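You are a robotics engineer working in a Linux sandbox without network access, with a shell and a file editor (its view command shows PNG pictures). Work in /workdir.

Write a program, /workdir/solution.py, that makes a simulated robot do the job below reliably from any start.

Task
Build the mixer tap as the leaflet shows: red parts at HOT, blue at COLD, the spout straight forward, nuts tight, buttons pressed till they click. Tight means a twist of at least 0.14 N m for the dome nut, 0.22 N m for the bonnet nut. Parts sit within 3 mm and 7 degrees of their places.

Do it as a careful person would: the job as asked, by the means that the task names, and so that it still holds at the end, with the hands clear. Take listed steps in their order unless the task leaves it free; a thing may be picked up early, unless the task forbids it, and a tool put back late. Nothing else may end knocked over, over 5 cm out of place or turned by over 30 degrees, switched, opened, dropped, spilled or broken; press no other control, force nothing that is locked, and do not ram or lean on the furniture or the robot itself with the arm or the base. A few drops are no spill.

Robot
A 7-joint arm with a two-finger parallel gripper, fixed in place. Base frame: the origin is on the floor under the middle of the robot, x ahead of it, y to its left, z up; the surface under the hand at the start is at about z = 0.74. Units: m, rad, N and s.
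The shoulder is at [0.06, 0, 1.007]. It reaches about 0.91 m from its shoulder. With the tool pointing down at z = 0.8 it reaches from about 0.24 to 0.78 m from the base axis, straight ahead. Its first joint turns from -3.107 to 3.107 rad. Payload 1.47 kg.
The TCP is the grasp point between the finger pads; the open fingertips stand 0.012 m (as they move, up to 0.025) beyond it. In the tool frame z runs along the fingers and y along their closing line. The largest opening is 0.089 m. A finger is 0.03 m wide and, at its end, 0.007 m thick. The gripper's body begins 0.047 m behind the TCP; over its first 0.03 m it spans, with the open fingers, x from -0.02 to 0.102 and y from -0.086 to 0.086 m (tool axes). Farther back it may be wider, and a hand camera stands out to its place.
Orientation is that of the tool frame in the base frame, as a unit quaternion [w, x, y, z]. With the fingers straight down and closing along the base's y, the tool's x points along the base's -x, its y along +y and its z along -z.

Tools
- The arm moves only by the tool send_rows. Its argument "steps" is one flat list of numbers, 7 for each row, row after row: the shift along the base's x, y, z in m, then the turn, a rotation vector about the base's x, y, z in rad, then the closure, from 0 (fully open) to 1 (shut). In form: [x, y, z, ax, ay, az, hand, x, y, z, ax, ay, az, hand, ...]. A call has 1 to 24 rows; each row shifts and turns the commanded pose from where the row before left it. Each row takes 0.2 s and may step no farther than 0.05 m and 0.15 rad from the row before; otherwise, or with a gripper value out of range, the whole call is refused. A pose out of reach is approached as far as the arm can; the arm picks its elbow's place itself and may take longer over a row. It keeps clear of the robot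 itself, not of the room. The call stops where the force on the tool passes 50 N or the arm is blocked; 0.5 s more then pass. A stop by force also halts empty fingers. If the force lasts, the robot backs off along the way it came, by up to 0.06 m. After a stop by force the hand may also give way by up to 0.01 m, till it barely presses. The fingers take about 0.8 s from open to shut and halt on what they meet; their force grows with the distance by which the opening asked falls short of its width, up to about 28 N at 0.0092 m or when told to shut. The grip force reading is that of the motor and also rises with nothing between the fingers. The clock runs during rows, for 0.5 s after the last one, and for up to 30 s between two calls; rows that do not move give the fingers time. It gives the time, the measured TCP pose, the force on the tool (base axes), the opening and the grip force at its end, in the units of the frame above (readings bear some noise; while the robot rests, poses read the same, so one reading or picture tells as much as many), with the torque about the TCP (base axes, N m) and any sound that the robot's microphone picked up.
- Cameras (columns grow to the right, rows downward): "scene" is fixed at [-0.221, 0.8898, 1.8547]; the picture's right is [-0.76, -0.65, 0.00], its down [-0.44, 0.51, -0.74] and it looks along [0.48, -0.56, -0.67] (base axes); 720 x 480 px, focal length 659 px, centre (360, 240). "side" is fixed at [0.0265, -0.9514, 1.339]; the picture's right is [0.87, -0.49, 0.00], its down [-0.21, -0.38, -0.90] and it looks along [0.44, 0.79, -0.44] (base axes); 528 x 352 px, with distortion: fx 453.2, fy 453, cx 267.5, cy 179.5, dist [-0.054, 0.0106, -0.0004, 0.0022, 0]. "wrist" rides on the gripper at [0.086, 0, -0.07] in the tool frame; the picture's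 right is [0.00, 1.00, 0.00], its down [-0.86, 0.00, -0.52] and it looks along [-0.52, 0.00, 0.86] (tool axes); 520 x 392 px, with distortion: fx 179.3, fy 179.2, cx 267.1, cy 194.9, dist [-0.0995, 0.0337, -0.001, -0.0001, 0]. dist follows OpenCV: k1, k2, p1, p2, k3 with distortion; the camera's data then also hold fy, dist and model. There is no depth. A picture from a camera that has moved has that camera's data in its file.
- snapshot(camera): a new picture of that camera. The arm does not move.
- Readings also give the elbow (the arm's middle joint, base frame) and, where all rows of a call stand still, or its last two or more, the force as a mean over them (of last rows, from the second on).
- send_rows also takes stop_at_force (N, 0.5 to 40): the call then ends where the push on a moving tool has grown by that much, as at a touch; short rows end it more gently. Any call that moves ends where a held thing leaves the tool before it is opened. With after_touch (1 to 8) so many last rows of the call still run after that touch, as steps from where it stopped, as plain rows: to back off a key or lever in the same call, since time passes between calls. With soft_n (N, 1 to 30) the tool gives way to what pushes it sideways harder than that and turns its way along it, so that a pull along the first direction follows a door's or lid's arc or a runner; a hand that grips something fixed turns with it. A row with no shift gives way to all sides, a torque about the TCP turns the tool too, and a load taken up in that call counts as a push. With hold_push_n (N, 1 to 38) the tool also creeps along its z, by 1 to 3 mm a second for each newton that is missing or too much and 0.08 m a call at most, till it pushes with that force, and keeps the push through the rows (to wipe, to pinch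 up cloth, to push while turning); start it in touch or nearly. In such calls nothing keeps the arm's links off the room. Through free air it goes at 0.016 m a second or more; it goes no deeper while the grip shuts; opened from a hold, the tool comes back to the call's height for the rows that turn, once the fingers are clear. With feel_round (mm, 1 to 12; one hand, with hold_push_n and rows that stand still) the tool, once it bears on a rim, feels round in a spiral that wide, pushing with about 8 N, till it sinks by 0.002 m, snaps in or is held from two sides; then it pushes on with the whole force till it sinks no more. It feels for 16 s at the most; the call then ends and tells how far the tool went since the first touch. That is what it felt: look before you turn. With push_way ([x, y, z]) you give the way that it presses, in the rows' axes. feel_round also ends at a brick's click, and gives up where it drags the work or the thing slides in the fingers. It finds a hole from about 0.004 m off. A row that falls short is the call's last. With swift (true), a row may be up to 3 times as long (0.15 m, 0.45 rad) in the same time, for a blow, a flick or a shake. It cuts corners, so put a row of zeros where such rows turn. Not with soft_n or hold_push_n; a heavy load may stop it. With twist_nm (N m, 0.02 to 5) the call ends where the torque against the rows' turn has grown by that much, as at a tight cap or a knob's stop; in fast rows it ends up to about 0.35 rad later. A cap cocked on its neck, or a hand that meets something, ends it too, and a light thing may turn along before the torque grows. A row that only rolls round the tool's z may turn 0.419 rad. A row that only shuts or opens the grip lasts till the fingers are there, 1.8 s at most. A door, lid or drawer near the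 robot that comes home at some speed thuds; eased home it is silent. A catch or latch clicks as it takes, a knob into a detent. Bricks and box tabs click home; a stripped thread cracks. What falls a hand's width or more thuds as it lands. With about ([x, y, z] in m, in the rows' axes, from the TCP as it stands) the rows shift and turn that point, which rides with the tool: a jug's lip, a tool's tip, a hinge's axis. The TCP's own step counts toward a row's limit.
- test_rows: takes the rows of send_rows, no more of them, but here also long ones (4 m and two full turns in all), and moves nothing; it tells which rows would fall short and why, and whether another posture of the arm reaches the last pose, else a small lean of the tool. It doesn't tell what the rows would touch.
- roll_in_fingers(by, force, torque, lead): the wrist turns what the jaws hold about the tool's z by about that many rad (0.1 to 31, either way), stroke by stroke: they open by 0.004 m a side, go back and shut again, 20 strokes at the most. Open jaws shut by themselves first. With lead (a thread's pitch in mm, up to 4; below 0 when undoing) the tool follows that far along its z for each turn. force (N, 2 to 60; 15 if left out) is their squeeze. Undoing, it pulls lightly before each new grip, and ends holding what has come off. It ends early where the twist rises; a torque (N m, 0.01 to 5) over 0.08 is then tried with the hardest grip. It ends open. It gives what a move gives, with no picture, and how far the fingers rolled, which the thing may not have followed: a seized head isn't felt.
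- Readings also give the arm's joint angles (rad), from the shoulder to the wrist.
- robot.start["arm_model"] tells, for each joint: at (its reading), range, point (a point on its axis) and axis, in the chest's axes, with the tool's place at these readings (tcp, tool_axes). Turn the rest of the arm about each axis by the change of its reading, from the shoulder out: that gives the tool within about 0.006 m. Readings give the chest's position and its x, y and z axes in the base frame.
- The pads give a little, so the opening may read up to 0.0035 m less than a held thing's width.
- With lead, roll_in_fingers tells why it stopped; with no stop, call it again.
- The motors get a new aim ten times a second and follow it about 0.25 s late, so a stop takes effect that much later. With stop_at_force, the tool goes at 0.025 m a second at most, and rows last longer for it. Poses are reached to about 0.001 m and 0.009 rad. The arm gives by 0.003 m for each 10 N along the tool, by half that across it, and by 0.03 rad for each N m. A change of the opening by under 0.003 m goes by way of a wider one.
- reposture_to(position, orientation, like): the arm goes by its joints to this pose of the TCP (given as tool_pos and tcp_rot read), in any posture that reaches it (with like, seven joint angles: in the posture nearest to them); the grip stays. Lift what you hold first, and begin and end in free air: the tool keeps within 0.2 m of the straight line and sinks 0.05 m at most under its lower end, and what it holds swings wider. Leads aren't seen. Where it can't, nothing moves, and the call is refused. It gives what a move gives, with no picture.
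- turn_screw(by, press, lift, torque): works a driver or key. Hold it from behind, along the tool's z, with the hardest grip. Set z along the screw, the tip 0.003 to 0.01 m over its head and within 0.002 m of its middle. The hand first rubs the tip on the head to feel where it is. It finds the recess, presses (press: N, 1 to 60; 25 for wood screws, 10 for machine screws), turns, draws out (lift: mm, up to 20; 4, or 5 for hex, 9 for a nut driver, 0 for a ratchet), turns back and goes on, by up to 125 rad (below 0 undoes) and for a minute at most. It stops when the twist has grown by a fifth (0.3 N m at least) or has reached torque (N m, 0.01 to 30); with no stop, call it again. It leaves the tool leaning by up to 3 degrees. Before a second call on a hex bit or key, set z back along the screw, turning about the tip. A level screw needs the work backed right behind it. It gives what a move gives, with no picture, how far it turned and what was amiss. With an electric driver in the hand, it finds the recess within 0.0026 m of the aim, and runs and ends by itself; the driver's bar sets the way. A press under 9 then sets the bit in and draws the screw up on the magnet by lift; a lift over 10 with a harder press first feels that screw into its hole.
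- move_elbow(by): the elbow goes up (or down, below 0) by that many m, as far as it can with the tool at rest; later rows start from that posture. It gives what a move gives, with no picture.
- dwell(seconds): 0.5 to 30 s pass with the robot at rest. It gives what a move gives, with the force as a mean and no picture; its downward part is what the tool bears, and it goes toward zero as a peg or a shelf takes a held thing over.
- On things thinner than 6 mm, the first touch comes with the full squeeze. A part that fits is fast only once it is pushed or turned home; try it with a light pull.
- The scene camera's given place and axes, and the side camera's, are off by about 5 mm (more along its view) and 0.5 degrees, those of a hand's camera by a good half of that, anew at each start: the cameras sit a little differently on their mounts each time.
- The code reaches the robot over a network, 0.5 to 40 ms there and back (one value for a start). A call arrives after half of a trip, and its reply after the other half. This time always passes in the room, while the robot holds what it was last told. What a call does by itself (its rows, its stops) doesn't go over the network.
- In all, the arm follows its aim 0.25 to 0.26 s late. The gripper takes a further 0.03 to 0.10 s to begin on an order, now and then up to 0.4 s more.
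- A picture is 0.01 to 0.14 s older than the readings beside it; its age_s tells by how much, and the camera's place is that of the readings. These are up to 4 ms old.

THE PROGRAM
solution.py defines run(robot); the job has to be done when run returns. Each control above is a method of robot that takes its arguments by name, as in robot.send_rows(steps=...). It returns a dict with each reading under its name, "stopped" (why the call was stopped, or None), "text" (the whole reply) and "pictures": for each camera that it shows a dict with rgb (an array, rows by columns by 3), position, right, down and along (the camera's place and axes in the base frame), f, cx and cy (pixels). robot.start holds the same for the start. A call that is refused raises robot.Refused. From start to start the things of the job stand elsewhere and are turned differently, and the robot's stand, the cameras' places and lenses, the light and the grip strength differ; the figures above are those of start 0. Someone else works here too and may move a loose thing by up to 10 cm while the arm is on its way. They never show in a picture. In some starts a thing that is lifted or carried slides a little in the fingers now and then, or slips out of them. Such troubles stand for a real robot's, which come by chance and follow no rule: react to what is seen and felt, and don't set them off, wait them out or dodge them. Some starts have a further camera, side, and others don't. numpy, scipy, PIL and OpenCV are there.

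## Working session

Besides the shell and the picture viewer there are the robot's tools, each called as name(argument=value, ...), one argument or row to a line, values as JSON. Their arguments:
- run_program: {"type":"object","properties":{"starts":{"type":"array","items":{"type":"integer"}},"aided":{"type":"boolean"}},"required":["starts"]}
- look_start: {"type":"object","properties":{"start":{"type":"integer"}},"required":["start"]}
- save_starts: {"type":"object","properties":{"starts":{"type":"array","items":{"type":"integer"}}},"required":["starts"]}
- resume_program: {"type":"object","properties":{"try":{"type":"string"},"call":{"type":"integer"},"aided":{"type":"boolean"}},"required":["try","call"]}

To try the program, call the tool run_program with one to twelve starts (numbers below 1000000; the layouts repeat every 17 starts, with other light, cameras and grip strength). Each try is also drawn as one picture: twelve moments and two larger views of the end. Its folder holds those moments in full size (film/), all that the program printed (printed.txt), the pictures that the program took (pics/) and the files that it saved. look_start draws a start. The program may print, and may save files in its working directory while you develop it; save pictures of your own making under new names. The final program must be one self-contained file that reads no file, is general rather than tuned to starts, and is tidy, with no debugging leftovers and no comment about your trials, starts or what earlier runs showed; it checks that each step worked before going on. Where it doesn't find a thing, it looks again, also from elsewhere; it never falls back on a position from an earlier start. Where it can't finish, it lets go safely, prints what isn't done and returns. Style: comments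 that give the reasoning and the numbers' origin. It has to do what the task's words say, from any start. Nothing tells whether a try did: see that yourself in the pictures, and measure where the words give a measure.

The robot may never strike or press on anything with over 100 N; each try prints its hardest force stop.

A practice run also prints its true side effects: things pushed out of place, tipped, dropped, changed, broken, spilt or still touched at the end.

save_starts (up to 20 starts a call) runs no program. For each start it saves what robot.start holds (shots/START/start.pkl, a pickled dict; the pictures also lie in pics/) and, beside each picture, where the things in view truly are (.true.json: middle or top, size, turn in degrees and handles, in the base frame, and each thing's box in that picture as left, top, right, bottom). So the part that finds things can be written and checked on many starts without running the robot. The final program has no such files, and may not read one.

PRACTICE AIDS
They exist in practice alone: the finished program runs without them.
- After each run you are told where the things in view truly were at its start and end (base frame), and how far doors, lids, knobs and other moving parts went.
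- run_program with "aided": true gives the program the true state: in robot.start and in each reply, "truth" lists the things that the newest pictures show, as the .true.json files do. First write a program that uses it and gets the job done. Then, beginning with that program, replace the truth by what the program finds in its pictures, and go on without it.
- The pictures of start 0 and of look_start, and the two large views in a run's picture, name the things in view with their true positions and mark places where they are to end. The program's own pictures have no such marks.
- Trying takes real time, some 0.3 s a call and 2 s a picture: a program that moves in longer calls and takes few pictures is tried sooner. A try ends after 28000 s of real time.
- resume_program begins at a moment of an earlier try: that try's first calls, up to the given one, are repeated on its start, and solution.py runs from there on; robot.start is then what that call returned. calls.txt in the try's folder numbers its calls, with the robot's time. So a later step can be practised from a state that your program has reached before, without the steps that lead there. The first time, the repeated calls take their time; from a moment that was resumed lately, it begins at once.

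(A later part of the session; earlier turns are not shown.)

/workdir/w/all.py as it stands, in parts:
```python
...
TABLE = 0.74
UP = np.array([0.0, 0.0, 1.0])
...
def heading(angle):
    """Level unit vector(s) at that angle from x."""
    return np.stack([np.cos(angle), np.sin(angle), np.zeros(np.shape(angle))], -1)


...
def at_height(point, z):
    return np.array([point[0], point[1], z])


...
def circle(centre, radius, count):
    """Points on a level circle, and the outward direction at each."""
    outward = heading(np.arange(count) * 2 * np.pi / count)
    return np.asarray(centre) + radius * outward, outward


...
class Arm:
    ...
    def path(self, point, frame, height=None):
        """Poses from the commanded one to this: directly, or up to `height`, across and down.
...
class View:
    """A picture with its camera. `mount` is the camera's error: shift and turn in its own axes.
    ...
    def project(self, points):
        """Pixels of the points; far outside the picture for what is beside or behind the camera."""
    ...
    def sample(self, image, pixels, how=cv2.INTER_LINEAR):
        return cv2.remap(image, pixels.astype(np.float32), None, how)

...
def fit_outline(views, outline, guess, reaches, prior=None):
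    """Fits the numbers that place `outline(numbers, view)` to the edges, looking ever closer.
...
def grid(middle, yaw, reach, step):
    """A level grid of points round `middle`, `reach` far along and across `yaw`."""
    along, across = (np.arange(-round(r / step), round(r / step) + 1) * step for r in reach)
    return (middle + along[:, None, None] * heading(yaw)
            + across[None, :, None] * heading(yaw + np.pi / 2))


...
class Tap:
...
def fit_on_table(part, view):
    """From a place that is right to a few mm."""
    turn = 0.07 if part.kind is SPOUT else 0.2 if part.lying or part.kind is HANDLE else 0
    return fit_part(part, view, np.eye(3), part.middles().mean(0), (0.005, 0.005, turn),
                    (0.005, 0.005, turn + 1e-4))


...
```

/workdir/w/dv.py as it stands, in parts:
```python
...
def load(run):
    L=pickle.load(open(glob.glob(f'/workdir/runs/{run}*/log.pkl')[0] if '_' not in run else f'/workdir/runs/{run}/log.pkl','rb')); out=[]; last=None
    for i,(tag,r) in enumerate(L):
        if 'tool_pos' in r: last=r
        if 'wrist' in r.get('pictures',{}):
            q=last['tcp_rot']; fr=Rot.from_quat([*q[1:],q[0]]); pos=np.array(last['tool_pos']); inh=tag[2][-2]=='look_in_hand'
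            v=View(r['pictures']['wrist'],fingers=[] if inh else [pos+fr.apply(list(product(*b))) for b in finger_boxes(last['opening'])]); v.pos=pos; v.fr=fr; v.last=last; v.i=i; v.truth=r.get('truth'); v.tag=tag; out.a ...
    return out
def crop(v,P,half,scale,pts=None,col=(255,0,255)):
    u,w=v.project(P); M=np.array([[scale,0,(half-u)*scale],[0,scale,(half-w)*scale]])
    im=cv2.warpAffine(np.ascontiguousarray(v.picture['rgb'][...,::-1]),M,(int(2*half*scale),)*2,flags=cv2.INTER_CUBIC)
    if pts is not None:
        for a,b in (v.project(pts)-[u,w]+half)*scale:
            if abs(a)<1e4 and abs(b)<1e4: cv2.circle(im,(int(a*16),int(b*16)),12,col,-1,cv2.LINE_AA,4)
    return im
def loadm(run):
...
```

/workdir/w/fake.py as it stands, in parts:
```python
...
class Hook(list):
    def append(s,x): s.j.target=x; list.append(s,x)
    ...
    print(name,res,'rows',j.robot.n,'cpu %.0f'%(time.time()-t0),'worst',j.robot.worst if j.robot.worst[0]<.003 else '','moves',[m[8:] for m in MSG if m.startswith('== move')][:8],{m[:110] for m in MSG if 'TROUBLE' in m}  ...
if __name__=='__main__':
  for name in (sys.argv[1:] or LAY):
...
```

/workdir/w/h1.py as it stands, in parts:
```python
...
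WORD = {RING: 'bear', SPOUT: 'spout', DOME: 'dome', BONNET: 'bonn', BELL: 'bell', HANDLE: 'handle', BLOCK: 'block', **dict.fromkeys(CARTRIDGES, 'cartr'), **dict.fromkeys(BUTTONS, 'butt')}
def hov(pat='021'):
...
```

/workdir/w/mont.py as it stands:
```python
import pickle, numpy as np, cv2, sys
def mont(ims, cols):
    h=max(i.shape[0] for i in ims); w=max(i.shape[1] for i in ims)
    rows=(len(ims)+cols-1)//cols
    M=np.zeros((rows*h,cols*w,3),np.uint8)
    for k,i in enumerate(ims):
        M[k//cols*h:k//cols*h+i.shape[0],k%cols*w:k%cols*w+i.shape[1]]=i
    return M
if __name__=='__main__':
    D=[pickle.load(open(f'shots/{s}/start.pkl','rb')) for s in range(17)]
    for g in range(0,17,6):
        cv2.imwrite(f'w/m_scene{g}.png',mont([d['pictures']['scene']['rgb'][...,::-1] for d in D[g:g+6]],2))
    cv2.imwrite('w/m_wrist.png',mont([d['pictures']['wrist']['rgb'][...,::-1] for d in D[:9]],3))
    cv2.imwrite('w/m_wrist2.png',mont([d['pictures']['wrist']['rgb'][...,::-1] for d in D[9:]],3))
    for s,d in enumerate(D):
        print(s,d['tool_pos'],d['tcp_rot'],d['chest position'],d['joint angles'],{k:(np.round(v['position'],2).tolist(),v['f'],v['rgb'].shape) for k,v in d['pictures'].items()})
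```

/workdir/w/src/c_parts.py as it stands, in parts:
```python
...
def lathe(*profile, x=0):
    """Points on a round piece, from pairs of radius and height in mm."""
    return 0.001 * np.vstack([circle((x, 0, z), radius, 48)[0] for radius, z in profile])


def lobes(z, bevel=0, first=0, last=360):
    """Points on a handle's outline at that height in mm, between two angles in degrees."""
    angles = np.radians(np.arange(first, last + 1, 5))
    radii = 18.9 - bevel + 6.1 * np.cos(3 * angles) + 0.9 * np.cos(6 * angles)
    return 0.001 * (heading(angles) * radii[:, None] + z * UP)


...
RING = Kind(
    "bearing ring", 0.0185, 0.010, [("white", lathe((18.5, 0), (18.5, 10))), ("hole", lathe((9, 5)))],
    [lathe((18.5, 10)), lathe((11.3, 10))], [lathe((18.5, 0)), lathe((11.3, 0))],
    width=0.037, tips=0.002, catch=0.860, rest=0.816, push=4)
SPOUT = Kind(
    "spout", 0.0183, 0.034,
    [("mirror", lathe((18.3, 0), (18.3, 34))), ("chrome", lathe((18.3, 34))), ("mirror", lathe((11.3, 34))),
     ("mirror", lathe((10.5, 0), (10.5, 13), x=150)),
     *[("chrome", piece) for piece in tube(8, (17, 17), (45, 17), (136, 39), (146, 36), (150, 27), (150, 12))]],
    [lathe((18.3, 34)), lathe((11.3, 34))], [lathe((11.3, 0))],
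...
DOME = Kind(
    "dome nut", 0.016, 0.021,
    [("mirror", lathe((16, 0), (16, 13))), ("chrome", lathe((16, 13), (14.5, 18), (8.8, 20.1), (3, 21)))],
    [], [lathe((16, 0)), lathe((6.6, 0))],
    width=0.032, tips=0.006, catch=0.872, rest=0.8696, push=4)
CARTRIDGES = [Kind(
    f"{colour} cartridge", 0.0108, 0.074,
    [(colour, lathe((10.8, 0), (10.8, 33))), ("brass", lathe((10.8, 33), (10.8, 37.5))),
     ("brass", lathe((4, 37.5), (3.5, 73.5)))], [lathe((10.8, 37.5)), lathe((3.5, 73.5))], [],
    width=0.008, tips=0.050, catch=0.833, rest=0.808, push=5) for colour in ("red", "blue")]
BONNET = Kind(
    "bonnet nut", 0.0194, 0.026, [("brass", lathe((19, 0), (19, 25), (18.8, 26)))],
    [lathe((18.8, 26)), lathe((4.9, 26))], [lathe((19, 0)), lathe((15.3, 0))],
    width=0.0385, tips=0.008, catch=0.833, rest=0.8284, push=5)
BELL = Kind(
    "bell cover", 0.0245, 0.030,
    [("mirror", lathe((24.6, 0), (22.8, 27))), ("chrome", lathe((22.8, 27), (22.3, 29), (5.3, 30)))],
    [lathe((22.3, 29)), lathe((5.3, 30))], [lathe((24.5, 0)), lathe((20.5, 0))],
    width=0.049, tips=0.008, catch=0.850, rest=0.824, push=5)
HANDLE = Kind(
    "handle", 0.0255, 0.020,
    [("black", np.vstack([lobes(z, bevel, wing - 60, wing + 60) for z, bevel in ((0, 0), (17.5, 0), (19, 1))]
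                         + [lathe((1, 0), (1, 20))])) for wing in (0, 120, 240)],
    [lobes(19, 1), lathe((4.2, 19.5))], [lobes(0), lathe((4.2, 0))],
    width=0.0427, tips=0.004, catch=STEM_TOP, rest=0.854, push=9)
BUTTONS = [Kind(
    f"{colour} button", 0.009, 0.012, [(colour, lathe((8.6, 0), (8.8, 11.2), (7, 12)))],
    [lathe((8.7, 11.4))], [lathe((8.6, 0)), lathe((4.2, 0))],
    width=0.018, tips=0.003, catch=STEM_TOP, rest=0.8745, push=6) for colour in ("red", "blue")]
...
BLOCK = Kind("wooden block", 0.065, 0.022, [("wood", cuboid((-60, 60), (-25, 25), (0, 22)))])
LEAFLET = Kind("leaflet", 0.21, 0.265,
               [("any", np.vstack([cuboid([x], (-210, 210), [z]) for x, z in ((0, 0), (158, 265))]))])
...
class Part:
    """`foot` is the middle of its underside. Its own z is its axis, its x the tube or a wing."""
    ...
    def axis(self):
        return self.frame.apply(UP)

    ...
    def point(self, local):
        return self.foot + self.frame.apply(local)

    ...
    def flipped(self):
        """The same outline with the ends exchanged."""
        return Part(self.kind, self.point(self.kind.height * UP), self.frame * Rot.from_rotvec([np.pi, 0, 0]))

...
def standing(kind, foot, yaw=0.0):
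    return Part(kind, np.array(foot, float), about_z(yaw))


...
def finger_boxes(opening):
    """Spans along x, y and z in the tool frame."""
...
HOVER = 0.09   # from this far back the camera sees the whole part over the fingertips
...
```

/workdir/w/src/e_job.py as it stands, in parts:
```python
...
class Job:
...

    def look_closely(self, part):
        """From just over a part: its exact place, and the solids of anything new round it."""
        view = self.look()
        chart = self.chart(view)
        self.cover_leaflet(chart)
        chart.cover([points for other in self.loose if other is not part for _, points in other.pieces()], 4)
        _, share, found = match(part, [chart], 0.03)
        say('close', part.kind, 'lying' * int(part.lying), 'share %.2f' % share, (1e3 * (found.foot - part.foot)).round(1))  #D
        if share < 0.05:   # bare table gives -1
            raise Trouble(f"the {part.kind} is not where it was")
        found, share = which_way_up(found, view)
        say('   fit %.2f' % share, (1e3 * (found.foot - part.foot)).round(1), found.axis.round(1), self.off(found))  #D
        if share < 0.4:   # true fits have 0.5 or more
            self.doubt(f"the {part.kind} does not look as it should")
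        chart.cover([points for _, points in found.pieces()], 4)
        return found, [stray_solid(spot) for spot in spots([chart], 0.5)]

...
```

run_program(
  starts=[14,15,20,22],
  aided=true,
)

```text
start 14: the program ran to its end; ended at 581 s after 324 calls; force stops 0; side effects: none; picture: runs/024_start14/film.png
truly, at the start (base frame, m): bearing ring middle [0.499, 0.188, 0.745], turned 54.0 degrees; swing spout middle [0.618, -0.235, 0.763], turned 79.0 degrees; valve cartridge middle [0.337, 0.213, 0.777], turned -122.0 degrees; bell cover middle [0.46, 0.376, 0.755], turned -124.0 degrees; three-wing handle middle [0.696, 0.213, 0.75], turned 118.0 degrees; valve cartridge middle [0.671, 0.337, 0.777], turned 30.0 degrees; bell cover middle [0.71, 0.047, 0.755], turned -119.0 degrees; three-wing handle middle [0.472, -0.12, 0.75], turned -75.0 degrees; dome nut middle [0.361, 0.144, 0.75], turned -45.0 degrees; bonnet nut middle [0.479, 0.292, 0.753], turned -62.0 degrees; index button middle [0.576, 0.325, 0.746], turned -38.0 degrees; bonnet nut middle [0.479, -0.049, 0.753], turned -138.0 degrees; index button middle [0.44, 0.509, 0.746], turned -92.0 degrees
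truly, at the end (base frame, m): bearing ring middle [0.499, 0.188, 0.745], turned 54.0 degrees; swing spout middle [0.618, -0.235, 0.763], turned 79.0 degrees; valve cartridge middle [0.337, 0.213, 0.777], turned -122.0 degrees; bell cover middle [0.469, 0.444, 0.763], turned -126.0 degrees; three-wing handle middle [0.359, 0.549, 0.75], turned -168.0 degrees; valve cartridge middle [0.671, 0.337, 0.777], turned 30.0 degrees; bell cover middle [0.71, 0.047, 0.755], turned -119.0 degrees; three-wing handle middle [0.468, -0.189, 0.75], turned -127.0 degrees; dome nut middle [0.353, 0.347, 0.75], turned -59.0 degrees; bonnet nut middle [0.364, 0.41, 0.753], turned 40.0 degrees; index button middle [0.4, -0.292, 0.749], turned 151.0 degrees; bonnet nut middle [0.479, -0.049, 0.753], turned -138.0 degrees; index button middle [0.44, 0.509, 0.746], turned -92.0 degrees; cartridge block middle [0.645, 0.44, 0.751], turned -90.0 degrees

start 15: the program ran to its end; ended at 576 s after 325 calls; force stops 0; side effects: none; picture: runs/024_start15/film.png
truly, at the start (base frame, m): bearing ring middle [0.24, 0.694, 0.745], turned -13.0 degrees; swing spout middle [0.755, 0.182, 0.763], turned -73.0 degrees; valve cartridge middle [0.203, 0.641, 0.777], turned 139.0 degrees; bell cover middle [0.165, 0.59, 0.755], turned 119.0 degrees; three-wing handle middle [0.601, 0.218, 0.75], turned -106.0 degrees; valve cartridge middle [0.289, 0.547, 0.777], turned -97.0 degrees; bell cover middle [0.52, 0.34, 0.755], turned -127.0 degrees; three-wing handle middle [0.656, 0.305, 0.75], turned -34.0 degrees; dome nut middle [0.354, 0.469, 0.75], turned -166.0 degrees; bonnet nut middle [0.263, 0.484, 0.753], turned -5.0 degrees; index button middle [0.142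, 0.712, 0.746], turned 169.0 degrees; bonnet nut middle [0.437, 0.361, 0.753], turned 148.0 degrees; index button middle [0.078, 0.69, 0.746], turned -169.0 degrees
truly, at the end (base frame, m): bearing ring middle [0.24, 0.694, 0.745], turned -13.0 degrees; swing spout middle [0.755, 0.182, 0.763], turned -73.0 degrees; valve cartridge middle [0.203, 0.641, 0.777], turned 139.0 degrees; bell cover middle [0.165, 0.59, 0.755], turned 119.0 degrees; three-wing handle middle [0.546, 0.162, 0.753], turned 43.0 degrees; valve cartridge middle [0.289, 0.547, 0.777], turned -97.0 degrees; bell cover middle [0.522, 0.284, 0.755], turned 162.0 degrees; three-wing handle middle [0.55, 0.215, 0.75], turned 42.0 degrees; dome nut middle [0.297, 0.362, 0.75], turned -82.0 degrees; bonnet nut middle [0.263, 0.484, 0.753], turned -5.0 degrees; index button middle [-0.003, 0.66, 0.746], turned -94.0 degrees; bonnet nut middle [0.397, 0.311, 0.753], turned -5.0 degrees; index button middle [0.078, 0.69, 0.746], turned -169.0 degrees; cartridge block middle [0.251, 0.803, 0.751], turned -45.0 degrees; tap leaflet middle [0.589, 0.687, 0.873], turned -43.0 degrees

start 20: the program ran to its end; ended at 547 s after 307 calls; force stops 0; side effects: none; picture: runs/024_start20/film.png
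truly, at the start (base frame, m): bearing ring middle [0.37, -0.19, 0.745], turned 114.0 degrees; swing spout middle [0.517, -0.325, 0.763], turned 64.0 degrees; valve cartridge middle [0.805, 0.368, 0.777], turned -59.0 degrees; bell cover middle [0.496, 0.289, 0.755], turned 178.0 degrees; three-wing handle middle [0.431, -0.029, 0.75], turned -100.0 degrees; valve cartridge middle [0.354, 0.256, 0.777], turned 94.0 degrees; bell cover middle [0.679, -0.225, 0.755], turned -53.0 degrees; three-wing handle middle [0.66, -0.037, 0.75], turned 110.0 degrees; dome nut middle [0.315, 0.082, 0.75], turned 31.0 degrees; bonnet nut middle [0.415, 0.313, 0.753], turned -105.0 degrees; index button middle [0.472, 0.364, 0.746], turned -162.0 degrees; bonnet nut middle [0.489, -0.122, 0.753], turned -125.0 degrees; index button middle [0.489, 0.46, 0.746], turned -133.0 degrees
truly, at the end (base frame, m):

start 22: the program ran to its end; ended at 550 s after 318 calls; force stops 0; side effects: none; picture: runs/024_start22/film.png
truly, at the start (base frame, m): bearing ring middle [0.314, 0.348, 0.745], turned 114.0 degrees; swing spout middle [0.512, 0.097, 0.763], turned -33.0 degrees; valve cartridge middle [0.304, 0.726, 0.777], turned -60.0 degrees; bell cover middle [0.276, 0.277, 0.755], turned -164.0 degrees; three-wing handle middle [0.343, 0.163, 0.75], turned -1.0 degrees; valve cartridge middle [0.159, 0.516, 0.777], turned -137.0 degrees; bell cover middle [0.588, 0.26, 0.755], turned -75.0 degrees; three-wing handle middle [0.782, 0.179, 0.75], turned -106.0 degrees; dome nut middle [0.397, 0.287, 0.75], turned 157.0 degrees; bonnet nut middle [0.258, 0.454, 0.753], turned 143.0 degrees; index button middle [0.244, 0.585, 0.746], turned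 -129.0 degrees; bonnet nut middle [0.481, 0.199, 0.753], turned -86.0 degrees; index button middle [0.155, 0.695, 0.746], turned 139.0 degrees; cartridge block middle [0.251, 0.661, 0.751], turned -45.0 degrees
truly, at the end (base frame, m):
```

```bash
cd /workdir/w; for s in 14 15 20 22; do echo "#### $s"; grep -E "== move|put |TROUBLE|NOTE|Trace|grip " ../runs/024_start$s/dbg.txt | sed -E 's/^\[([0-9]+)\] +/\1 /; s/== move/M/; s/ +/ /g; s/\[[-0-9. ]+\] (\[[-0-9. ]+\])/\1/; s/grip [a-z ]+ ([0-9.]+) .*/g\1/; s/put [a-z ]+above/put/' | cut -c1-150 | tr '\n' ';' ; echo; done
```

```text
#### 14
28 M dome nut [ 0. -0. -1.];35 g0.0304;37 put 0.0 [-0. -0. -1.];39 M dome nut [-0. -0. -1.];46 g0.0302;51 put 3.2 [-0.3 1. -0. ];56 M dome nut [-0.3 1. -0. ];64 g0.0303;68 put 1.3 [-0. 0. 1.];74 M bonnet nut [ 0. -0. -1.];81 g0.0386;86 put 0.5 [ 0.9 -0.5 -0. ];95 M bonnet nut [ 0.9 -0.5 -0. ];98 M bonnet nut [ 0.9 -0.5 -0. ];109 g0.0382;113 put 1.4 [ 0. -0. 1.];119 M bell cover [ 0. -0. -1.];127 g0.0469;131 put 1.8 [-0.8 0.6 -0. ];142 M bell cover [-0.8 0.6 -0. ];144 M bell cover [-0.9 0.5 -0. ];146 M bell cover [-0.8 0.6 -0. ];148 M bell cover [-0.8 0.5 -0. ];150 TROUBLE the bell cover does not look as it should;152 M handle [ 0. -0. -1.];163 g0.0453;165 put -0.1 [ 0. -0. -1.];167 M handle [ 0. -0. -1.];175 g0.0489;179 put 1.8 [-0.6 -0.8 0. ];187 M handle [-0.6 -0.8 0. ];194 g0.0487;199 put 1.8 [-0. -0. 1.];205 M handle [ 0. -0. -1.];213 g0.0457;215 put -0.1 [ 0. -0. -1.];217 M handle [ 0. -0. -1.];226 g0.0486;230 put 1.7 [-0.9 0.3 0. ];240 M handle [-0.9 0.3 0. ];247 g0.0488;252 put 1.7 [-0. -0. 1.];260 M red button [ 0. -0. -1.];267 g0.0175;272 put 0.4 [ 0.5 0.9 -0. ];285 M red button [ 0.5 0.9 -0. ];288 M red button [0.5 0.9 0. ];295 g0.0176;299 put 0.2 [-0. -0. 1.];
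#### 15
26 M dome nut [ 0. -0. -1.];33 g0.0314;37 put 3.6 [ 1. -0.2 0. ];46 M dome nut [ 1. -0.2 0. ];54 g0.0313;58 put 1.3 [-0. 0. 1.];65 M bonnet nut [ 0. -0. -1.];72 g0.0384;76 put 2.4 [-0.9 0.4 -0. ];85 M bonnet nut [-0.9 0.4 -0. ];96 g0.038;98 put 0.1 [-0.9 0.3 -0. ];108 M bonnet nut [-0.9 0.3 -0. ];118 g0.0381;121 put 0.1 [ 0.5 -0.8 -0. ];132 M bonnet nut [ 0.5 -0.8 -0. ];140 g0.0383;145 put 1.3 [-0. -0. 1.];152 M bell cover [ 0. -0. -1.];160 g0.0471;164 put 3.5 [ 0.4 -0.9 -0. ];174 M bell cover [ 0.4 -0.9 -0. ];181 g0.0473;185 put 3.2 [-0. 0. 1.];191 M handle [ 0. -0. -1.];199 g0.0488;204 put 1.7 [ 0.7 -0.8 0. ];215 M handle [ 0.7 -0.8 0. ];225 g0.0484;226 NOTE ['go', 'follow', 'send'] ['stopped in row 7: the held thing left the tool; the commanded pose is now the measured one'];226 TROUBLE a free move was stopped: stopped in row 7: the held thing left the tool; the commanded pose is now the measured one;228 M handle [ 0. -0. -1.];235 g0.0489;237 put 0.0 [ 0. 0. -1.];239 M handle [ 0. 0. -1.];246 TROUBLE a finger met something at the handle;248 M red button [ 0. -0. -1.];255 g0.0181;259 put 0.5 [-1. -0.2 0. ];267 M red button [-1. -0.2 0. ];276 g0.0181;278 put -1.0 [-0.9 -0.5 0. ];289 M red button [-0.9 -0.5 0. ];296 g0.0172;301 put 0.4 [-0. -0. 1.];
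#### 20
28 M dome nut [ 0. -0. -1.];35 g0.031;37 put -0.5 [ 0. -0. -1.];39 M dome nut [ 0. -0. -1.];46 g0.0306;51 put 2.7 [ 1. -0.3 -0. ];63 M dome nut [ 1. -0.3 -0. ];66 TROUBLE the dome nut does not look as it should;68 M bonnet nut [ 0. -0. -1.];76 g0.0391;81 put 1.9 [ 0.8 -0.6 -0. ];90 M bonnet nut [ 0.8 -0.6 -0. ];98 g0.0383;102 put 1.4 [ 0. -0. 1.];109 M bell cover [ 0. -0. -1.];116 g0.0486;121 put 3.2 [ 0.7 -0.8 -0. ];130 M bell cover [ 0.7 -0.8 -0. ];137 g0.0473;141 put 2.7 [-0. -0. 1.];150 M handle [ 0. 0. -1.];157 g0.0434;159 put 0.3 [ 0. 0. -1.];161 M handle [ 0. 0. -1.];170 g0.0487;175 put 1.8 [0.7 0.7 0. ];179 M handle [0.7 0.7 0. ];189 g0.0487;193 put 1.8 [-0. -0. 1.];197 M handle [ 0. -0. -1.];204 g0.0447;206 put -0.3 [ 0. -0. -1.];208 M handle [ 0. -0. -1.];215 g0.0486;219 put 1.5 [-0.9 -0.4 -0. ];227 M handle [-0.9 -0.4 -0. ];234 g0.0487;238 put 1.9 [-0. 0. 1.];244 M red button [ 0. -0. -1.];252 g0.018;257 put 0.7 [-0.9 0.4 0. ];267 M red button [-0.9 0.4 0. ];269 M red button [-0.9 0.4 0. ];276 g0.0176;280 put 0.5 [ 0. -0. 1.];
#### 22
26 M dome nut [ 0. -0. -1.];33 g0.0308;37 put 2.6 [-0.1 -1. -0. ];47 M dome nut [-0.1 -1. -0. ];49 TROUBLE the dome nut does not look as it should;51 M bonnet nut [ 0. -0. -1.];58 g0.0381;60 put 0.2 [-0. -0. -1.];62 M bonnet nut [-0. -0. -1.];69 g0.0386;73 put 0.7 [-1. 0.1 -0. ];83 M bonnet nut [-1. 0.1 -0. ];90 g0.0381;94 put 1.2 [-0. -0. 1.];100 M bell cover [ 0. -0. -1.];108 g0.047;112 put 2.5 [ 0.1 -1. 0. ];120 M bell cover [ 0.1 -1. 0. ];127 g0.0468;131 put 1.4 [-0. 0. 1.];140 M handle [ 0. -0. -1.];147 g0.0431;149 put -0.1 [-0. -0. -1.];151 M handle [-0. -0. -1.];159 g0.0488;163 put 2.0 [-0.2 -1. 0. ];172 M handle [-0.2 -1. 0. ];180 g0.0479;184 put 2.0 [-0. 0. 1.];191 M handle [ 0. -0. -1.];198 g0.0458;202 put -0.1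 [ 0. -0. -1.];204 M handle [ 0. -0. -1.];211 g0.0463;215 put 0.1 [ 0. -0. -1.];217 M handle [ 0. -0. -1.];224 g0.0487;228 put 1.8 [-0.1 -1. 0. ];236 M handle [-0.1 -1. 0. ];243 g0.0487;247 put 1.8 [-0. -0. 1.];256 M red button [ 0. -0. -1.];264 g0.0181;268 put 0.4 [-1. -0.1 0. ];277 M red button [-1. -0.1 0. ];287 g0.0176;292 put 0.6 [-0. -0. 1.];
```

```bash
cd /workdir/w; cat > h2.py <<'E'
from h1 import *
H=hov('024'); ims=[]
def truth_of(h):
    run,v,p,t,lean,tap=h; T=[t for t in v.truth if WORD[p.kind] in t['name']]
    return min(T,key=lambda t:np.linalg.norm(np.array(t['centre'])-p.foot)) if T else None
sel=sys.argv[1].split(',')
H=[h for h in H if WORD[h[2].kind] in sel]
H.sort(key=lambda h:(h[2].kind.name,h[2].lying,h[4]))
for h in H:
    run,v,p,t,lean,tap=h; t=truth_of(h)
    im=crop(v,np.array(t['centre']) if t else p.point([0,0,p.kind.height/2]),28,2.4)
    cv2.putText(im,'%s l%.1f %s'%(t['tilt'] if t else '?',lean,'' if not p.lying else 'F' if p.axis@(v.eye-p.foot)>0 else 'T'),(2,12),0,.45,(0,255,255),1); ims.append(im)
cv2.imwrite('t.png',mont(ims,11)); print(len(ims))
E
python3 h2.py dome,handle
```

```text
Traceback (most recent call last):
  File "/workdir/w/h2.py", line 2, in <module>
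    H=hov('024'); ims=[]
  File "/workdir/w/h1.py", line 10, in hov
    t=min(v.truth,key=lambda t:np.linalg.norm(np.array(t['centre'])-m))
ValueError: min() iterable argument is empty
```

View /workdir/w/t.png

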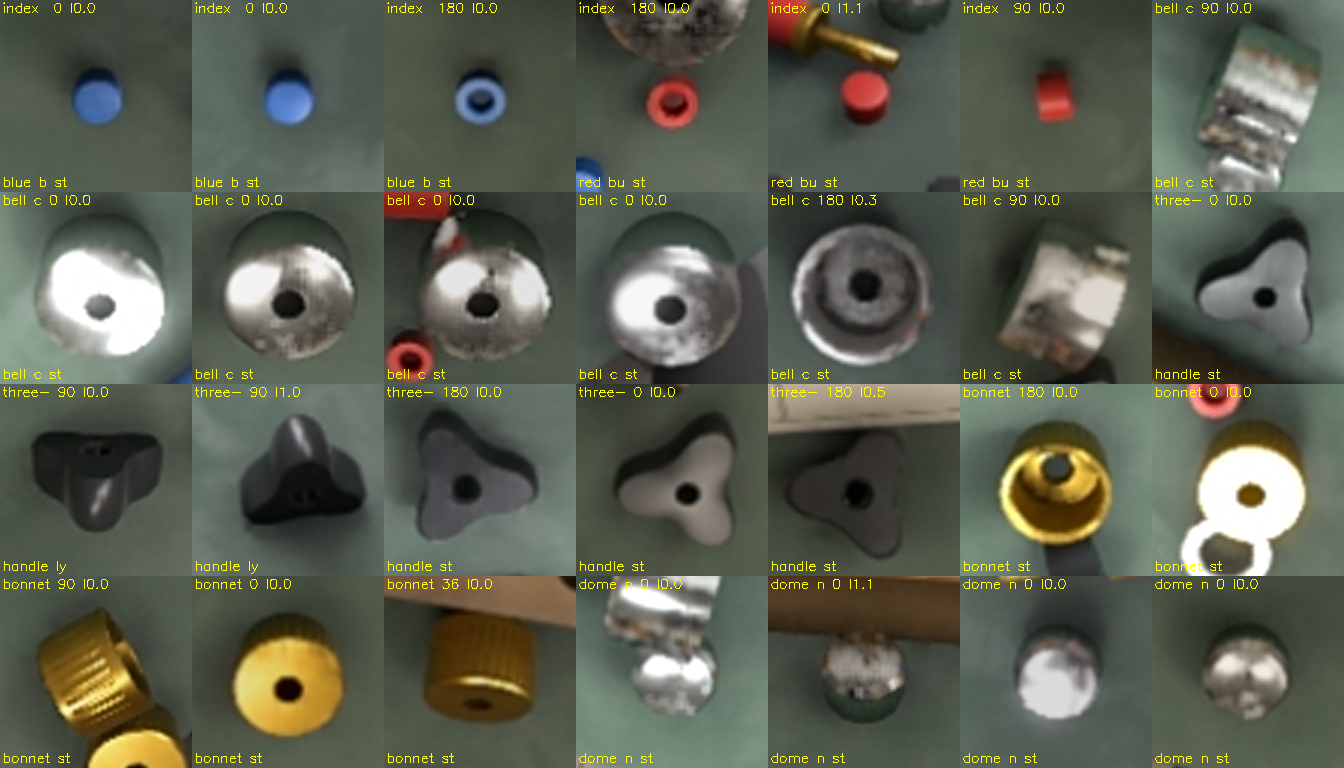

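```bash
cd /workdir/w; cat > hset.py <<'E'
from dv import *
import os
KN={k.name:k for k in [RING,SPOUT,DOME,*CARTRIDGES,BONNET,BELL,HANDLE,*BUTTONS,BLOCK,LEAFLET]}
WORD = {RING: 'bear', SPOUT: 'spout', DOME: 'dome', BONNET: 'bonn', BELL: 'bell', HANDLE: 'handle', BLOCK: 'block', **dict.fromkeys(CARTRIDGES, 'cartr'), **dict.fromkeys(BUTTONS, 'butt')}
def build(runs):
    out=[]
    for run in runs:
        V,tap=loadm(run); f=f'/workdir/runs/{run}/hov.pkl'
        G={i:Part(KN[k],ft,Rot.from_quat(q)) for i,k,ft,q,l in pickle.load(open(f,'rb'))} if os.path.exists(f) else {}
        for n,v in enumerate(V):
            if not (v.tag[2][-2]=='look_closely' or v.i in G): continue
            tgt=v.pos+(HOVER+.018)*v.fr.apply(UP)
            T=[t for t in v.truth or [] if np.linalg.norm(np.array(t['centre'])-tgt)<.036 and any(w in t['name'] for w in('bear','dome','bonn','bell','handle','butt'))]
            if v.i in G: T=[t for t in T if WORD[G[v.i].kind] in t['name']]
            if not T: continue
            t=min(T,key=lambda t:np.linalg.norm(np.array(t['centre'])-tgt))
            kind=[k for k,w in WORD.items() if w in t['name']][0]
            if kind in BUTTONS:
                r,g,b=v.sample(v.rgb,v.project(np.array([[t['centre']]])+[[[.005,0,0]]]))[0,0]; kind=BUTTONS[int(b>r)]
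            others=[u for u in v.truth if u is not t]
            lean=float(np.arccos(-v.fr.apply(UP)[2].clip(-1,1)))
            face=''
            if 45<t['tilt']<135 and run.startswith('024') and v.i in G and G[v.i].lying: face='F' if G[v.i].axis@(v.eye-G[v.i].foot)>0 else 'T'
            out.append(dict(run=run,i=v.i,pic=v.picture,pos=v.pos,q=v.fr.as_quat(),op=v.last['opening'],eye=v.eye,axes=v.axes,kind=kind.name,t=t,others=others,lean=lean,face=face,tap=(tap.middle,tap.yaw)))
    return out
def get():
    D=pickle.load(open('/tmp/hset.pkl','rb'))
    for d in D:
        fr=Rot.from_quat(d['q']); v=View(d['pic'],fingers=[d['pos']+fr.apply(list(product(*b))) for b in finger_boxes(d['op'])]); v.eye,v.axes=v.eye+0,v.axes; 
        v.eye,v.axes=d['eye'],d['axes']; d['v']=v; d['kind']=KN[d['kind']]; d['tap']=Tap(*d['tap']); d['c']=np.array(d['t']['centre']); d['tilt']=d['t']['tilt']
    return D
def show(D,cols=11,text=lambda d:'%d l%.1f %s'%(d['tilt'],d['lean'],d['face']),half=28,sc=2.4):
    ims=[]
    for d in D:
        im=crop(d['v'],d['c'],half,sc,d.get('pts')); cv2.putText(im,text(d),(2,12),0,.42,(0,255,255),1); ims.append(im)
    cv2.imwrite('t.png',mont(ims,cols))
if __name__=='__main__':
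    runs=sorted(d.split('/')[-2] for p in('018','021','022','024') for d in glob.glob(f'/workdir/runs/{p}_*/log.pkl'))
    D=build(runs); pickle.dump(D,open('/tmp/hset.pkl','wb'))
    import collections; print(sorted(collections.Counter((d['kind'].split()[-1][:4]+d['kind'][:2],round(d['t']['tilt']/90)) for d in D).items()))
E
python3 hset.py && python3 - <<'E'
from hset import *
D=get(); A=[d for d in D if d['kind'] in (DOME,HANDLE) and d['tilt']>20]; A.sort(key=lambda d:(d['kind'].name,d['tilt']>135,d['lean'])); show(A)
E
```

```text
[(('buttbl', 0), 19), (('buttbl', 2), 8), (('buttre', 0), 20), (('buttre', 1), 12), (('buttre', 2), 8), (('covebe', 0), 39), (('covebe', 1), 25), (('covebe', 2), 5), (('handha', 0), 53), (('handha', 1), 29), (('handha', 2), 10), (('nutbo', 0), 43), (('nutbo', 1), 39), (('nutbo', 2), 9), (('nutdo', 0), 30), (('nutdo', 1), 22), (('nutdo', 2), 4), (('ringbe', 0), 16), (('ringbe', 2), 3)]
```

View /workdir/w/t.png

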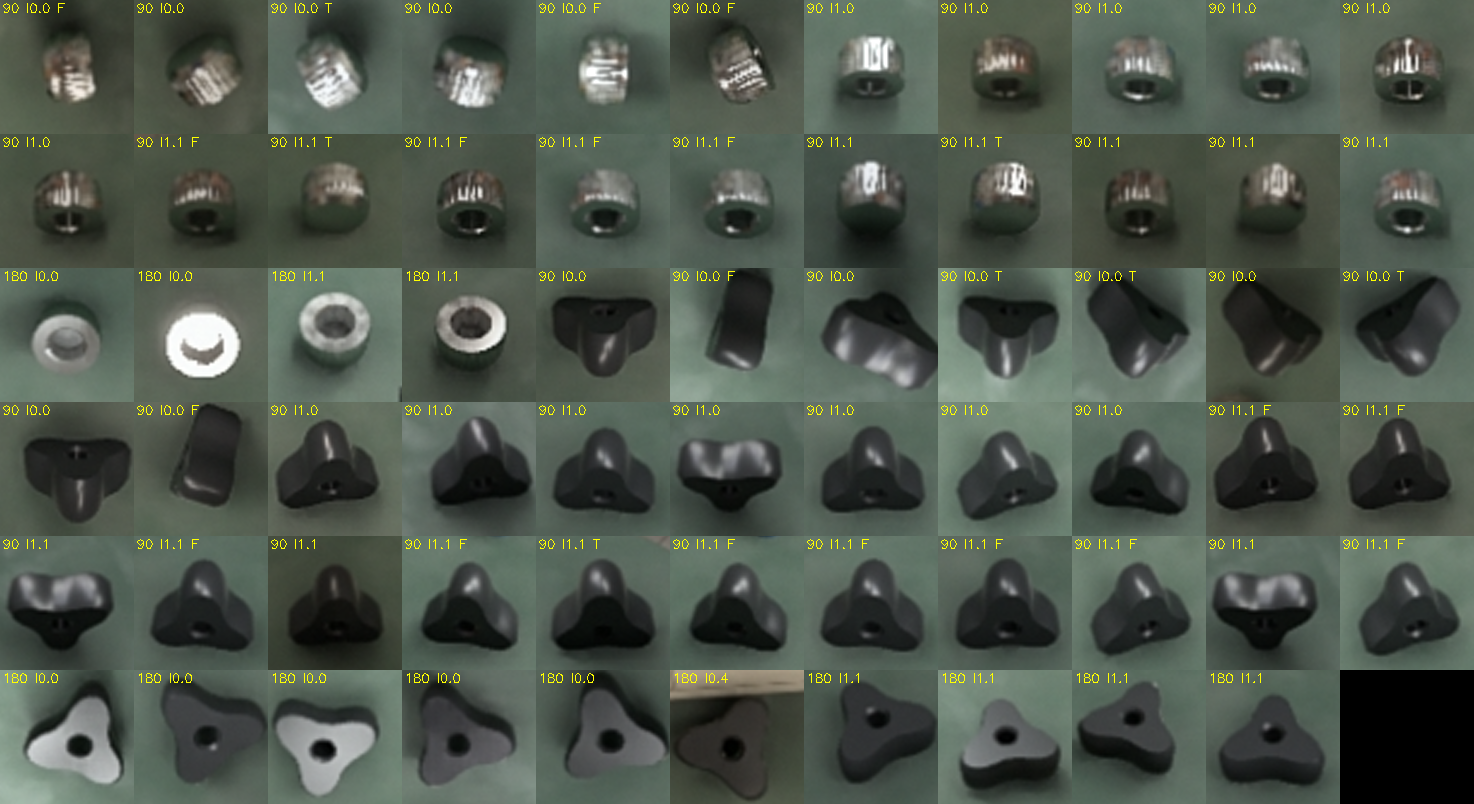

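```bash
cd /workdir/w; cat > h3.py <<'E'
from hset import *
D=get(); rows=[]
def rect(d,z,yaw=0,R=.03,n=100):
    c=d['c'].copy()
    if d['kind'] is HANDLE:
        best=max((fit_on_table(standing(HANDLE,at_height(c-.0056*heading(np.radians(d['t']['yaw'])),TABLE),np.radians(d['t']['yaw'])),d['v']) for _ in(0,)),key=lambda r:r[1]); c=best[0].foot; yaw=best[0].yaw
    P=grid(at_height(c,TABLE+z),yaw,(R,R),2*R/n); return d['v'].sample(d['v'].rgb,d['v'].project(P),cv2.INTER_CUBIC).clip(0,255).astype(np.uint8)[...,::-1]
ims=[]
for k,z,n0,n1 in((HANDLE,.0195,24,12),(DOME,.021,0,4),(BELL,.030,0,4),(BONNET,.026,0,4)):
    for lo,hi,n in((-1,5,n0),(175,181,n1)):
        A=[d for d in D if d['kind'] is k and lo<d['tilt']<hi]; A=A[::max(1,len(A)//max(n,1))][:n]
        for d in A:
            im=rect(d,z,n=120)
            if k is HANDLE: g=im.astype(float); im=(g/np.percentile(g[45:75,75:95],70)*140).clip(0,255).astype(np.uint8)
            im=np.ascontiguousarray(im); cv2.putText(im,'%d l%.1f'%(d['tilt'],d['lean']),(2,12),0,.4,(0,255,255),1); ims.append(im)
cv2.imwrite('t.png',mont(ims,12))
E
python3 h3.py
```

```text
(no output)
```

View /workdir/w/t.png

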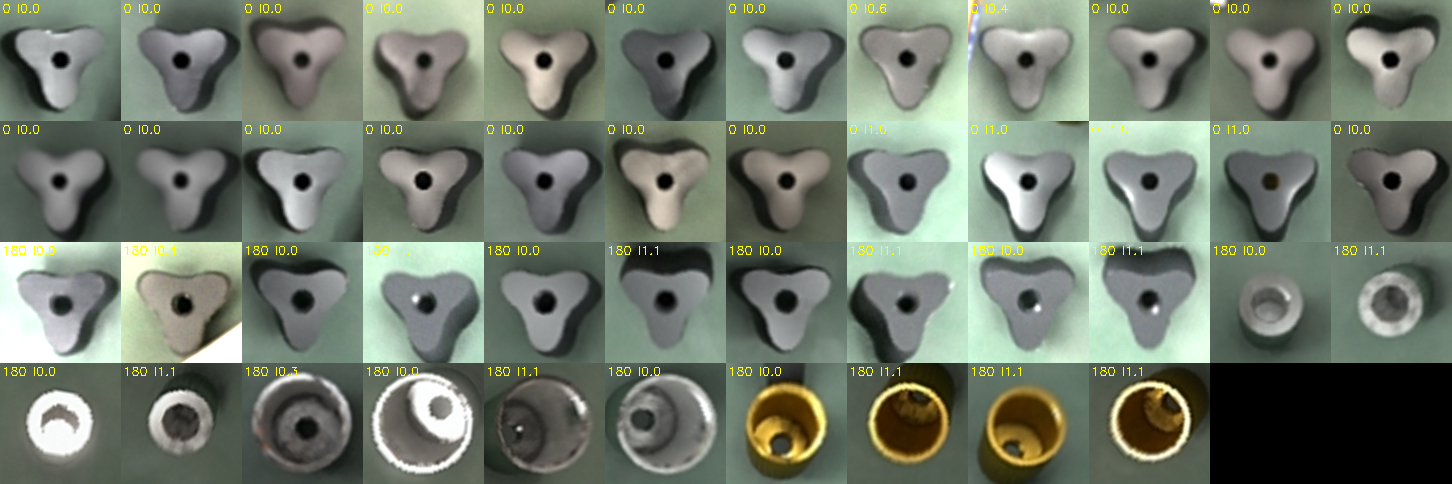

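```bash
cd /workdir/w; python3 - <<'E'
p='src/c_parts.py'; s=open(p).read()
s=s.replace("[], [lathe((16, 0)), lathe((6.6, 0))],","[], [lathe((16, 0)), lathe((8.8, 0))],")
s=s.replace("[lathe((19, 0)), lathe((15.3, 0))],","[lathe((19, 0)), lathe((16.2, 0))],")
s=s.replace("[lathe((24.5, 0)), lathe((20.5, 0))],","[lathe((24.5, 0)), lathe((21.5, 0))],")
s=s.replace("[lobes(0), lathe((4.2, 0))],","[lobes(0), lathe((5.4, 0))],")
open(p,'w').write(s)
E
cat > h4.py <<'E'
from hset import *
import time
from multiprocessing import Pool
D=get()
def hole_radius(d):
    k=d['kind']; v=d['v']; c=d['c']
    if k is HANDLE:
        y=np.radians(d['t']['yaw']); p=standing(k,at_height(c-.0056*heading(y),TABLE),y)
    else: p=standing(k,at_height(c,TABLE))
    if d['tilt']>170: p=p.flipped()
    p,_=fit_on_table(p,v); c=p.point([0,0,k.height/2]); z=TABLE+k.height-(.0005 if k is HANDLE else 0)
    r0={HANDLE:4.8,DOME:8.8,BELL:21.5,BONNET:16.2}.get(k,4.5)*1e-3
    def ol(n,_):
        P,o=circle([n[0],n[1],z],n[2],32); return P,np.cross(UP,o)
    n,s=fit_outline([v],ol,[c[0],c[1],r0],(2,1.5,1.2)); return round(n[2]*1e3,1)
for k in (HANDLE,DOME,BELL,BONNET,*BUTTONS):
    print(k,'down',sorted(hole_radius(d) for d in D if d['kind'] is k and d['tilt']>170))
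print('up',sorted(hole_radius(d) for d in D if d['kind'] is HANDLE and d['tilt']<5))
E
python3 h4.py | sed 's/np.float64//g; s/[()]//g'
```

```text
handle down [4.5, 4.6, 4.8, 4.9, 5.3, 5.6, 5.6, 5.8, 5.8, 5.9]
dome nut down [9.1, 9.4, 9.4, 9.5]
bell cover down [21.1, 21.9, 22.0, 22.0, 22.1]
bonnet nut down [16.3, 16.4, 16.6, 16.7, 16.7, 16.8, 16.9, 16.9, 17.1]
red button down [4.7, 4.7, 4.7, 4.7, 4.8, 4.9, 5.1, 5.1]
blue button down [4.6, 4.6, 4.6, 4.6, 4.6, 4.6, 4.7, 5.1]
up [3.7, 3.8, 3.8, 3.8, 3.8, 3.8, 3.9, 3.9, 3.9, 4.0, 4.0, 4.1, 4.1, 4.1, 4.2, 4.2, 4.2, 4.2, 4.2, 4.2, 4.2, 4.2, 4.3, 4.3, 4.3, 4.3, 4.3, 4.3, 4.3, 4.3, 4.3, 4.3, 4.3, 4.3, 4.3, 4.3, 4.3, 4.3, 4.4, 4.4, 4.4, 4.4, 4.4, 4.4, 4.4, 4.4, 4.4, 4.4, 4.5, 4.5, 4.5, 4.5, 4.5]
```

```bash
cd /workdir/w; cat > h5.py <<'E'
from hset import *
D=get(); R=[]
for d in D:
    if d['kind'] is not HANDLE or 5<d['tilt']<170: continue
    v=d['v']; y=np.radians(d['t']['yaw']); p=standing(HANDLE,at_height(d['c']-.0056*heading(y),TABLE),y)
    p,_=fit_on_table(p,v); g=np.log(v.rgb.mean(2)+4)
    def ol(n,_):
        P,o=circle([n[0],n[1],TABLE+.0195],n[2],32); return P,np.cross(UP,o)
    n,s=fit_outline([v],ol,[*p.foot[:2],.0048],(2,1.5,1.2)); c=np.array([n[0],n[1],TABLE+.0195])
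    prof=np.array([v.sample(g,v.project(circle(c,r,48)[0][None]))[0] for r in(.002,.004,.0052,.008)])
    ch=np.median(prof[3]-prof[2])/np.median(prof[3]-prof[0])
    out=[]
    for b in (2.5,3.5):
        P=np.stack([p.point(lobes(19.5,b)),p.point(.001*(heading(np.radians(np.arange(0,361,5)))*8.5+19.5*UP))]); val=v.sample(g,v.project(P)).ravel(); A=np.column_stack([P.reshape(-1,3)[:,:2]-c[:2],np.ones(len(val))])
        res=val-A@np.linalg.lstsq(A,val,rcond=None)[0]; out+=[np.mean(abs(res))]
    R.append((d['tilt'],round(d['lean'],1),n[2]*1e3,ch,*out))
R=np.array(sorted(R,key=lambda r:(r[0]>90,r[1]>.5,r[5]))); print(R[(R[:,0]>90)].round(3)); U=R[R[:,0]<90]; print(U[U[:,1]<.5][:8].round(3)); print(U[U[:,1]>.5].round(3)); print(U[:,3].max())
E
python3 h5.py
```

```text
[[180.      0.      4.829   0.248   0.026   0.017]
 [180.      0.      5.883   0.435   0.062   0.035]
 [180.      0.4     5.406   0.258   0.049   0.035]
 [180.      0.      5.829   0.389   0.044   0.042]
 [180.      0.      5.245   0.329   0.059   0.053]
 [180.      0.      5.82    0.459   0.056   0.054]
 [180.      1.1     5.561   0.255   0.016   0.011]
 [180.      1.1     4.515   0.161   0.028   0.011]
 [180.      1.1     4.913   0.178   0.028   0.012]
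 [180.      1.1     4.608   0.175   0.033   0.014]]
[[0.    0.    4.109 0.125 0.031 0.021]
 [0.    0.    4.275 0.06  0.078 0.066]
 [0.    0.    4.43  0.028 0.087 0.072]
 [0.    0.    3.818 0.048 0.098 0.077]
 [0.    0.    4.337 0.034 0.092 0.079]
 [0.    0.    4.177 0.038 0.094 0.079]
 [0.    0.    4.501 0.034 0.096 0.08 ]
 [0.    0.    4.296 0.036 0.091 0.082]]
[[0.    1.    4.409 0.08  0.03  0.017]
 [0.    1.    4.348 0.081 0.035 0.019]
 [0.    1.    4.443 0.084 0.033 0.022]
 [0.    1.    4.467 0.089 0.035 0.022]
 [0.    1.    4.449 0.088 0.04  0.024]
 [0.    1.    4.299 0.094 0.058 0.032]
 [0.    0.6   4.176 0.061 0.067 0.053]
 [0.    1.    4.371 0.077 0.079 0.068]
 [0.    1.    4.543 0.075 0.083 0.068]
 [0.    1.    4.355 0.075 0.091 0.079]
 [0.    1.    4.515 0.015 0.111 0.088]
 [0.    1.    4.299 0.031 0.128 0.119]
 [0.    1.    4.414 0.067 0.125 0.122]]
0.12524664402008057
```

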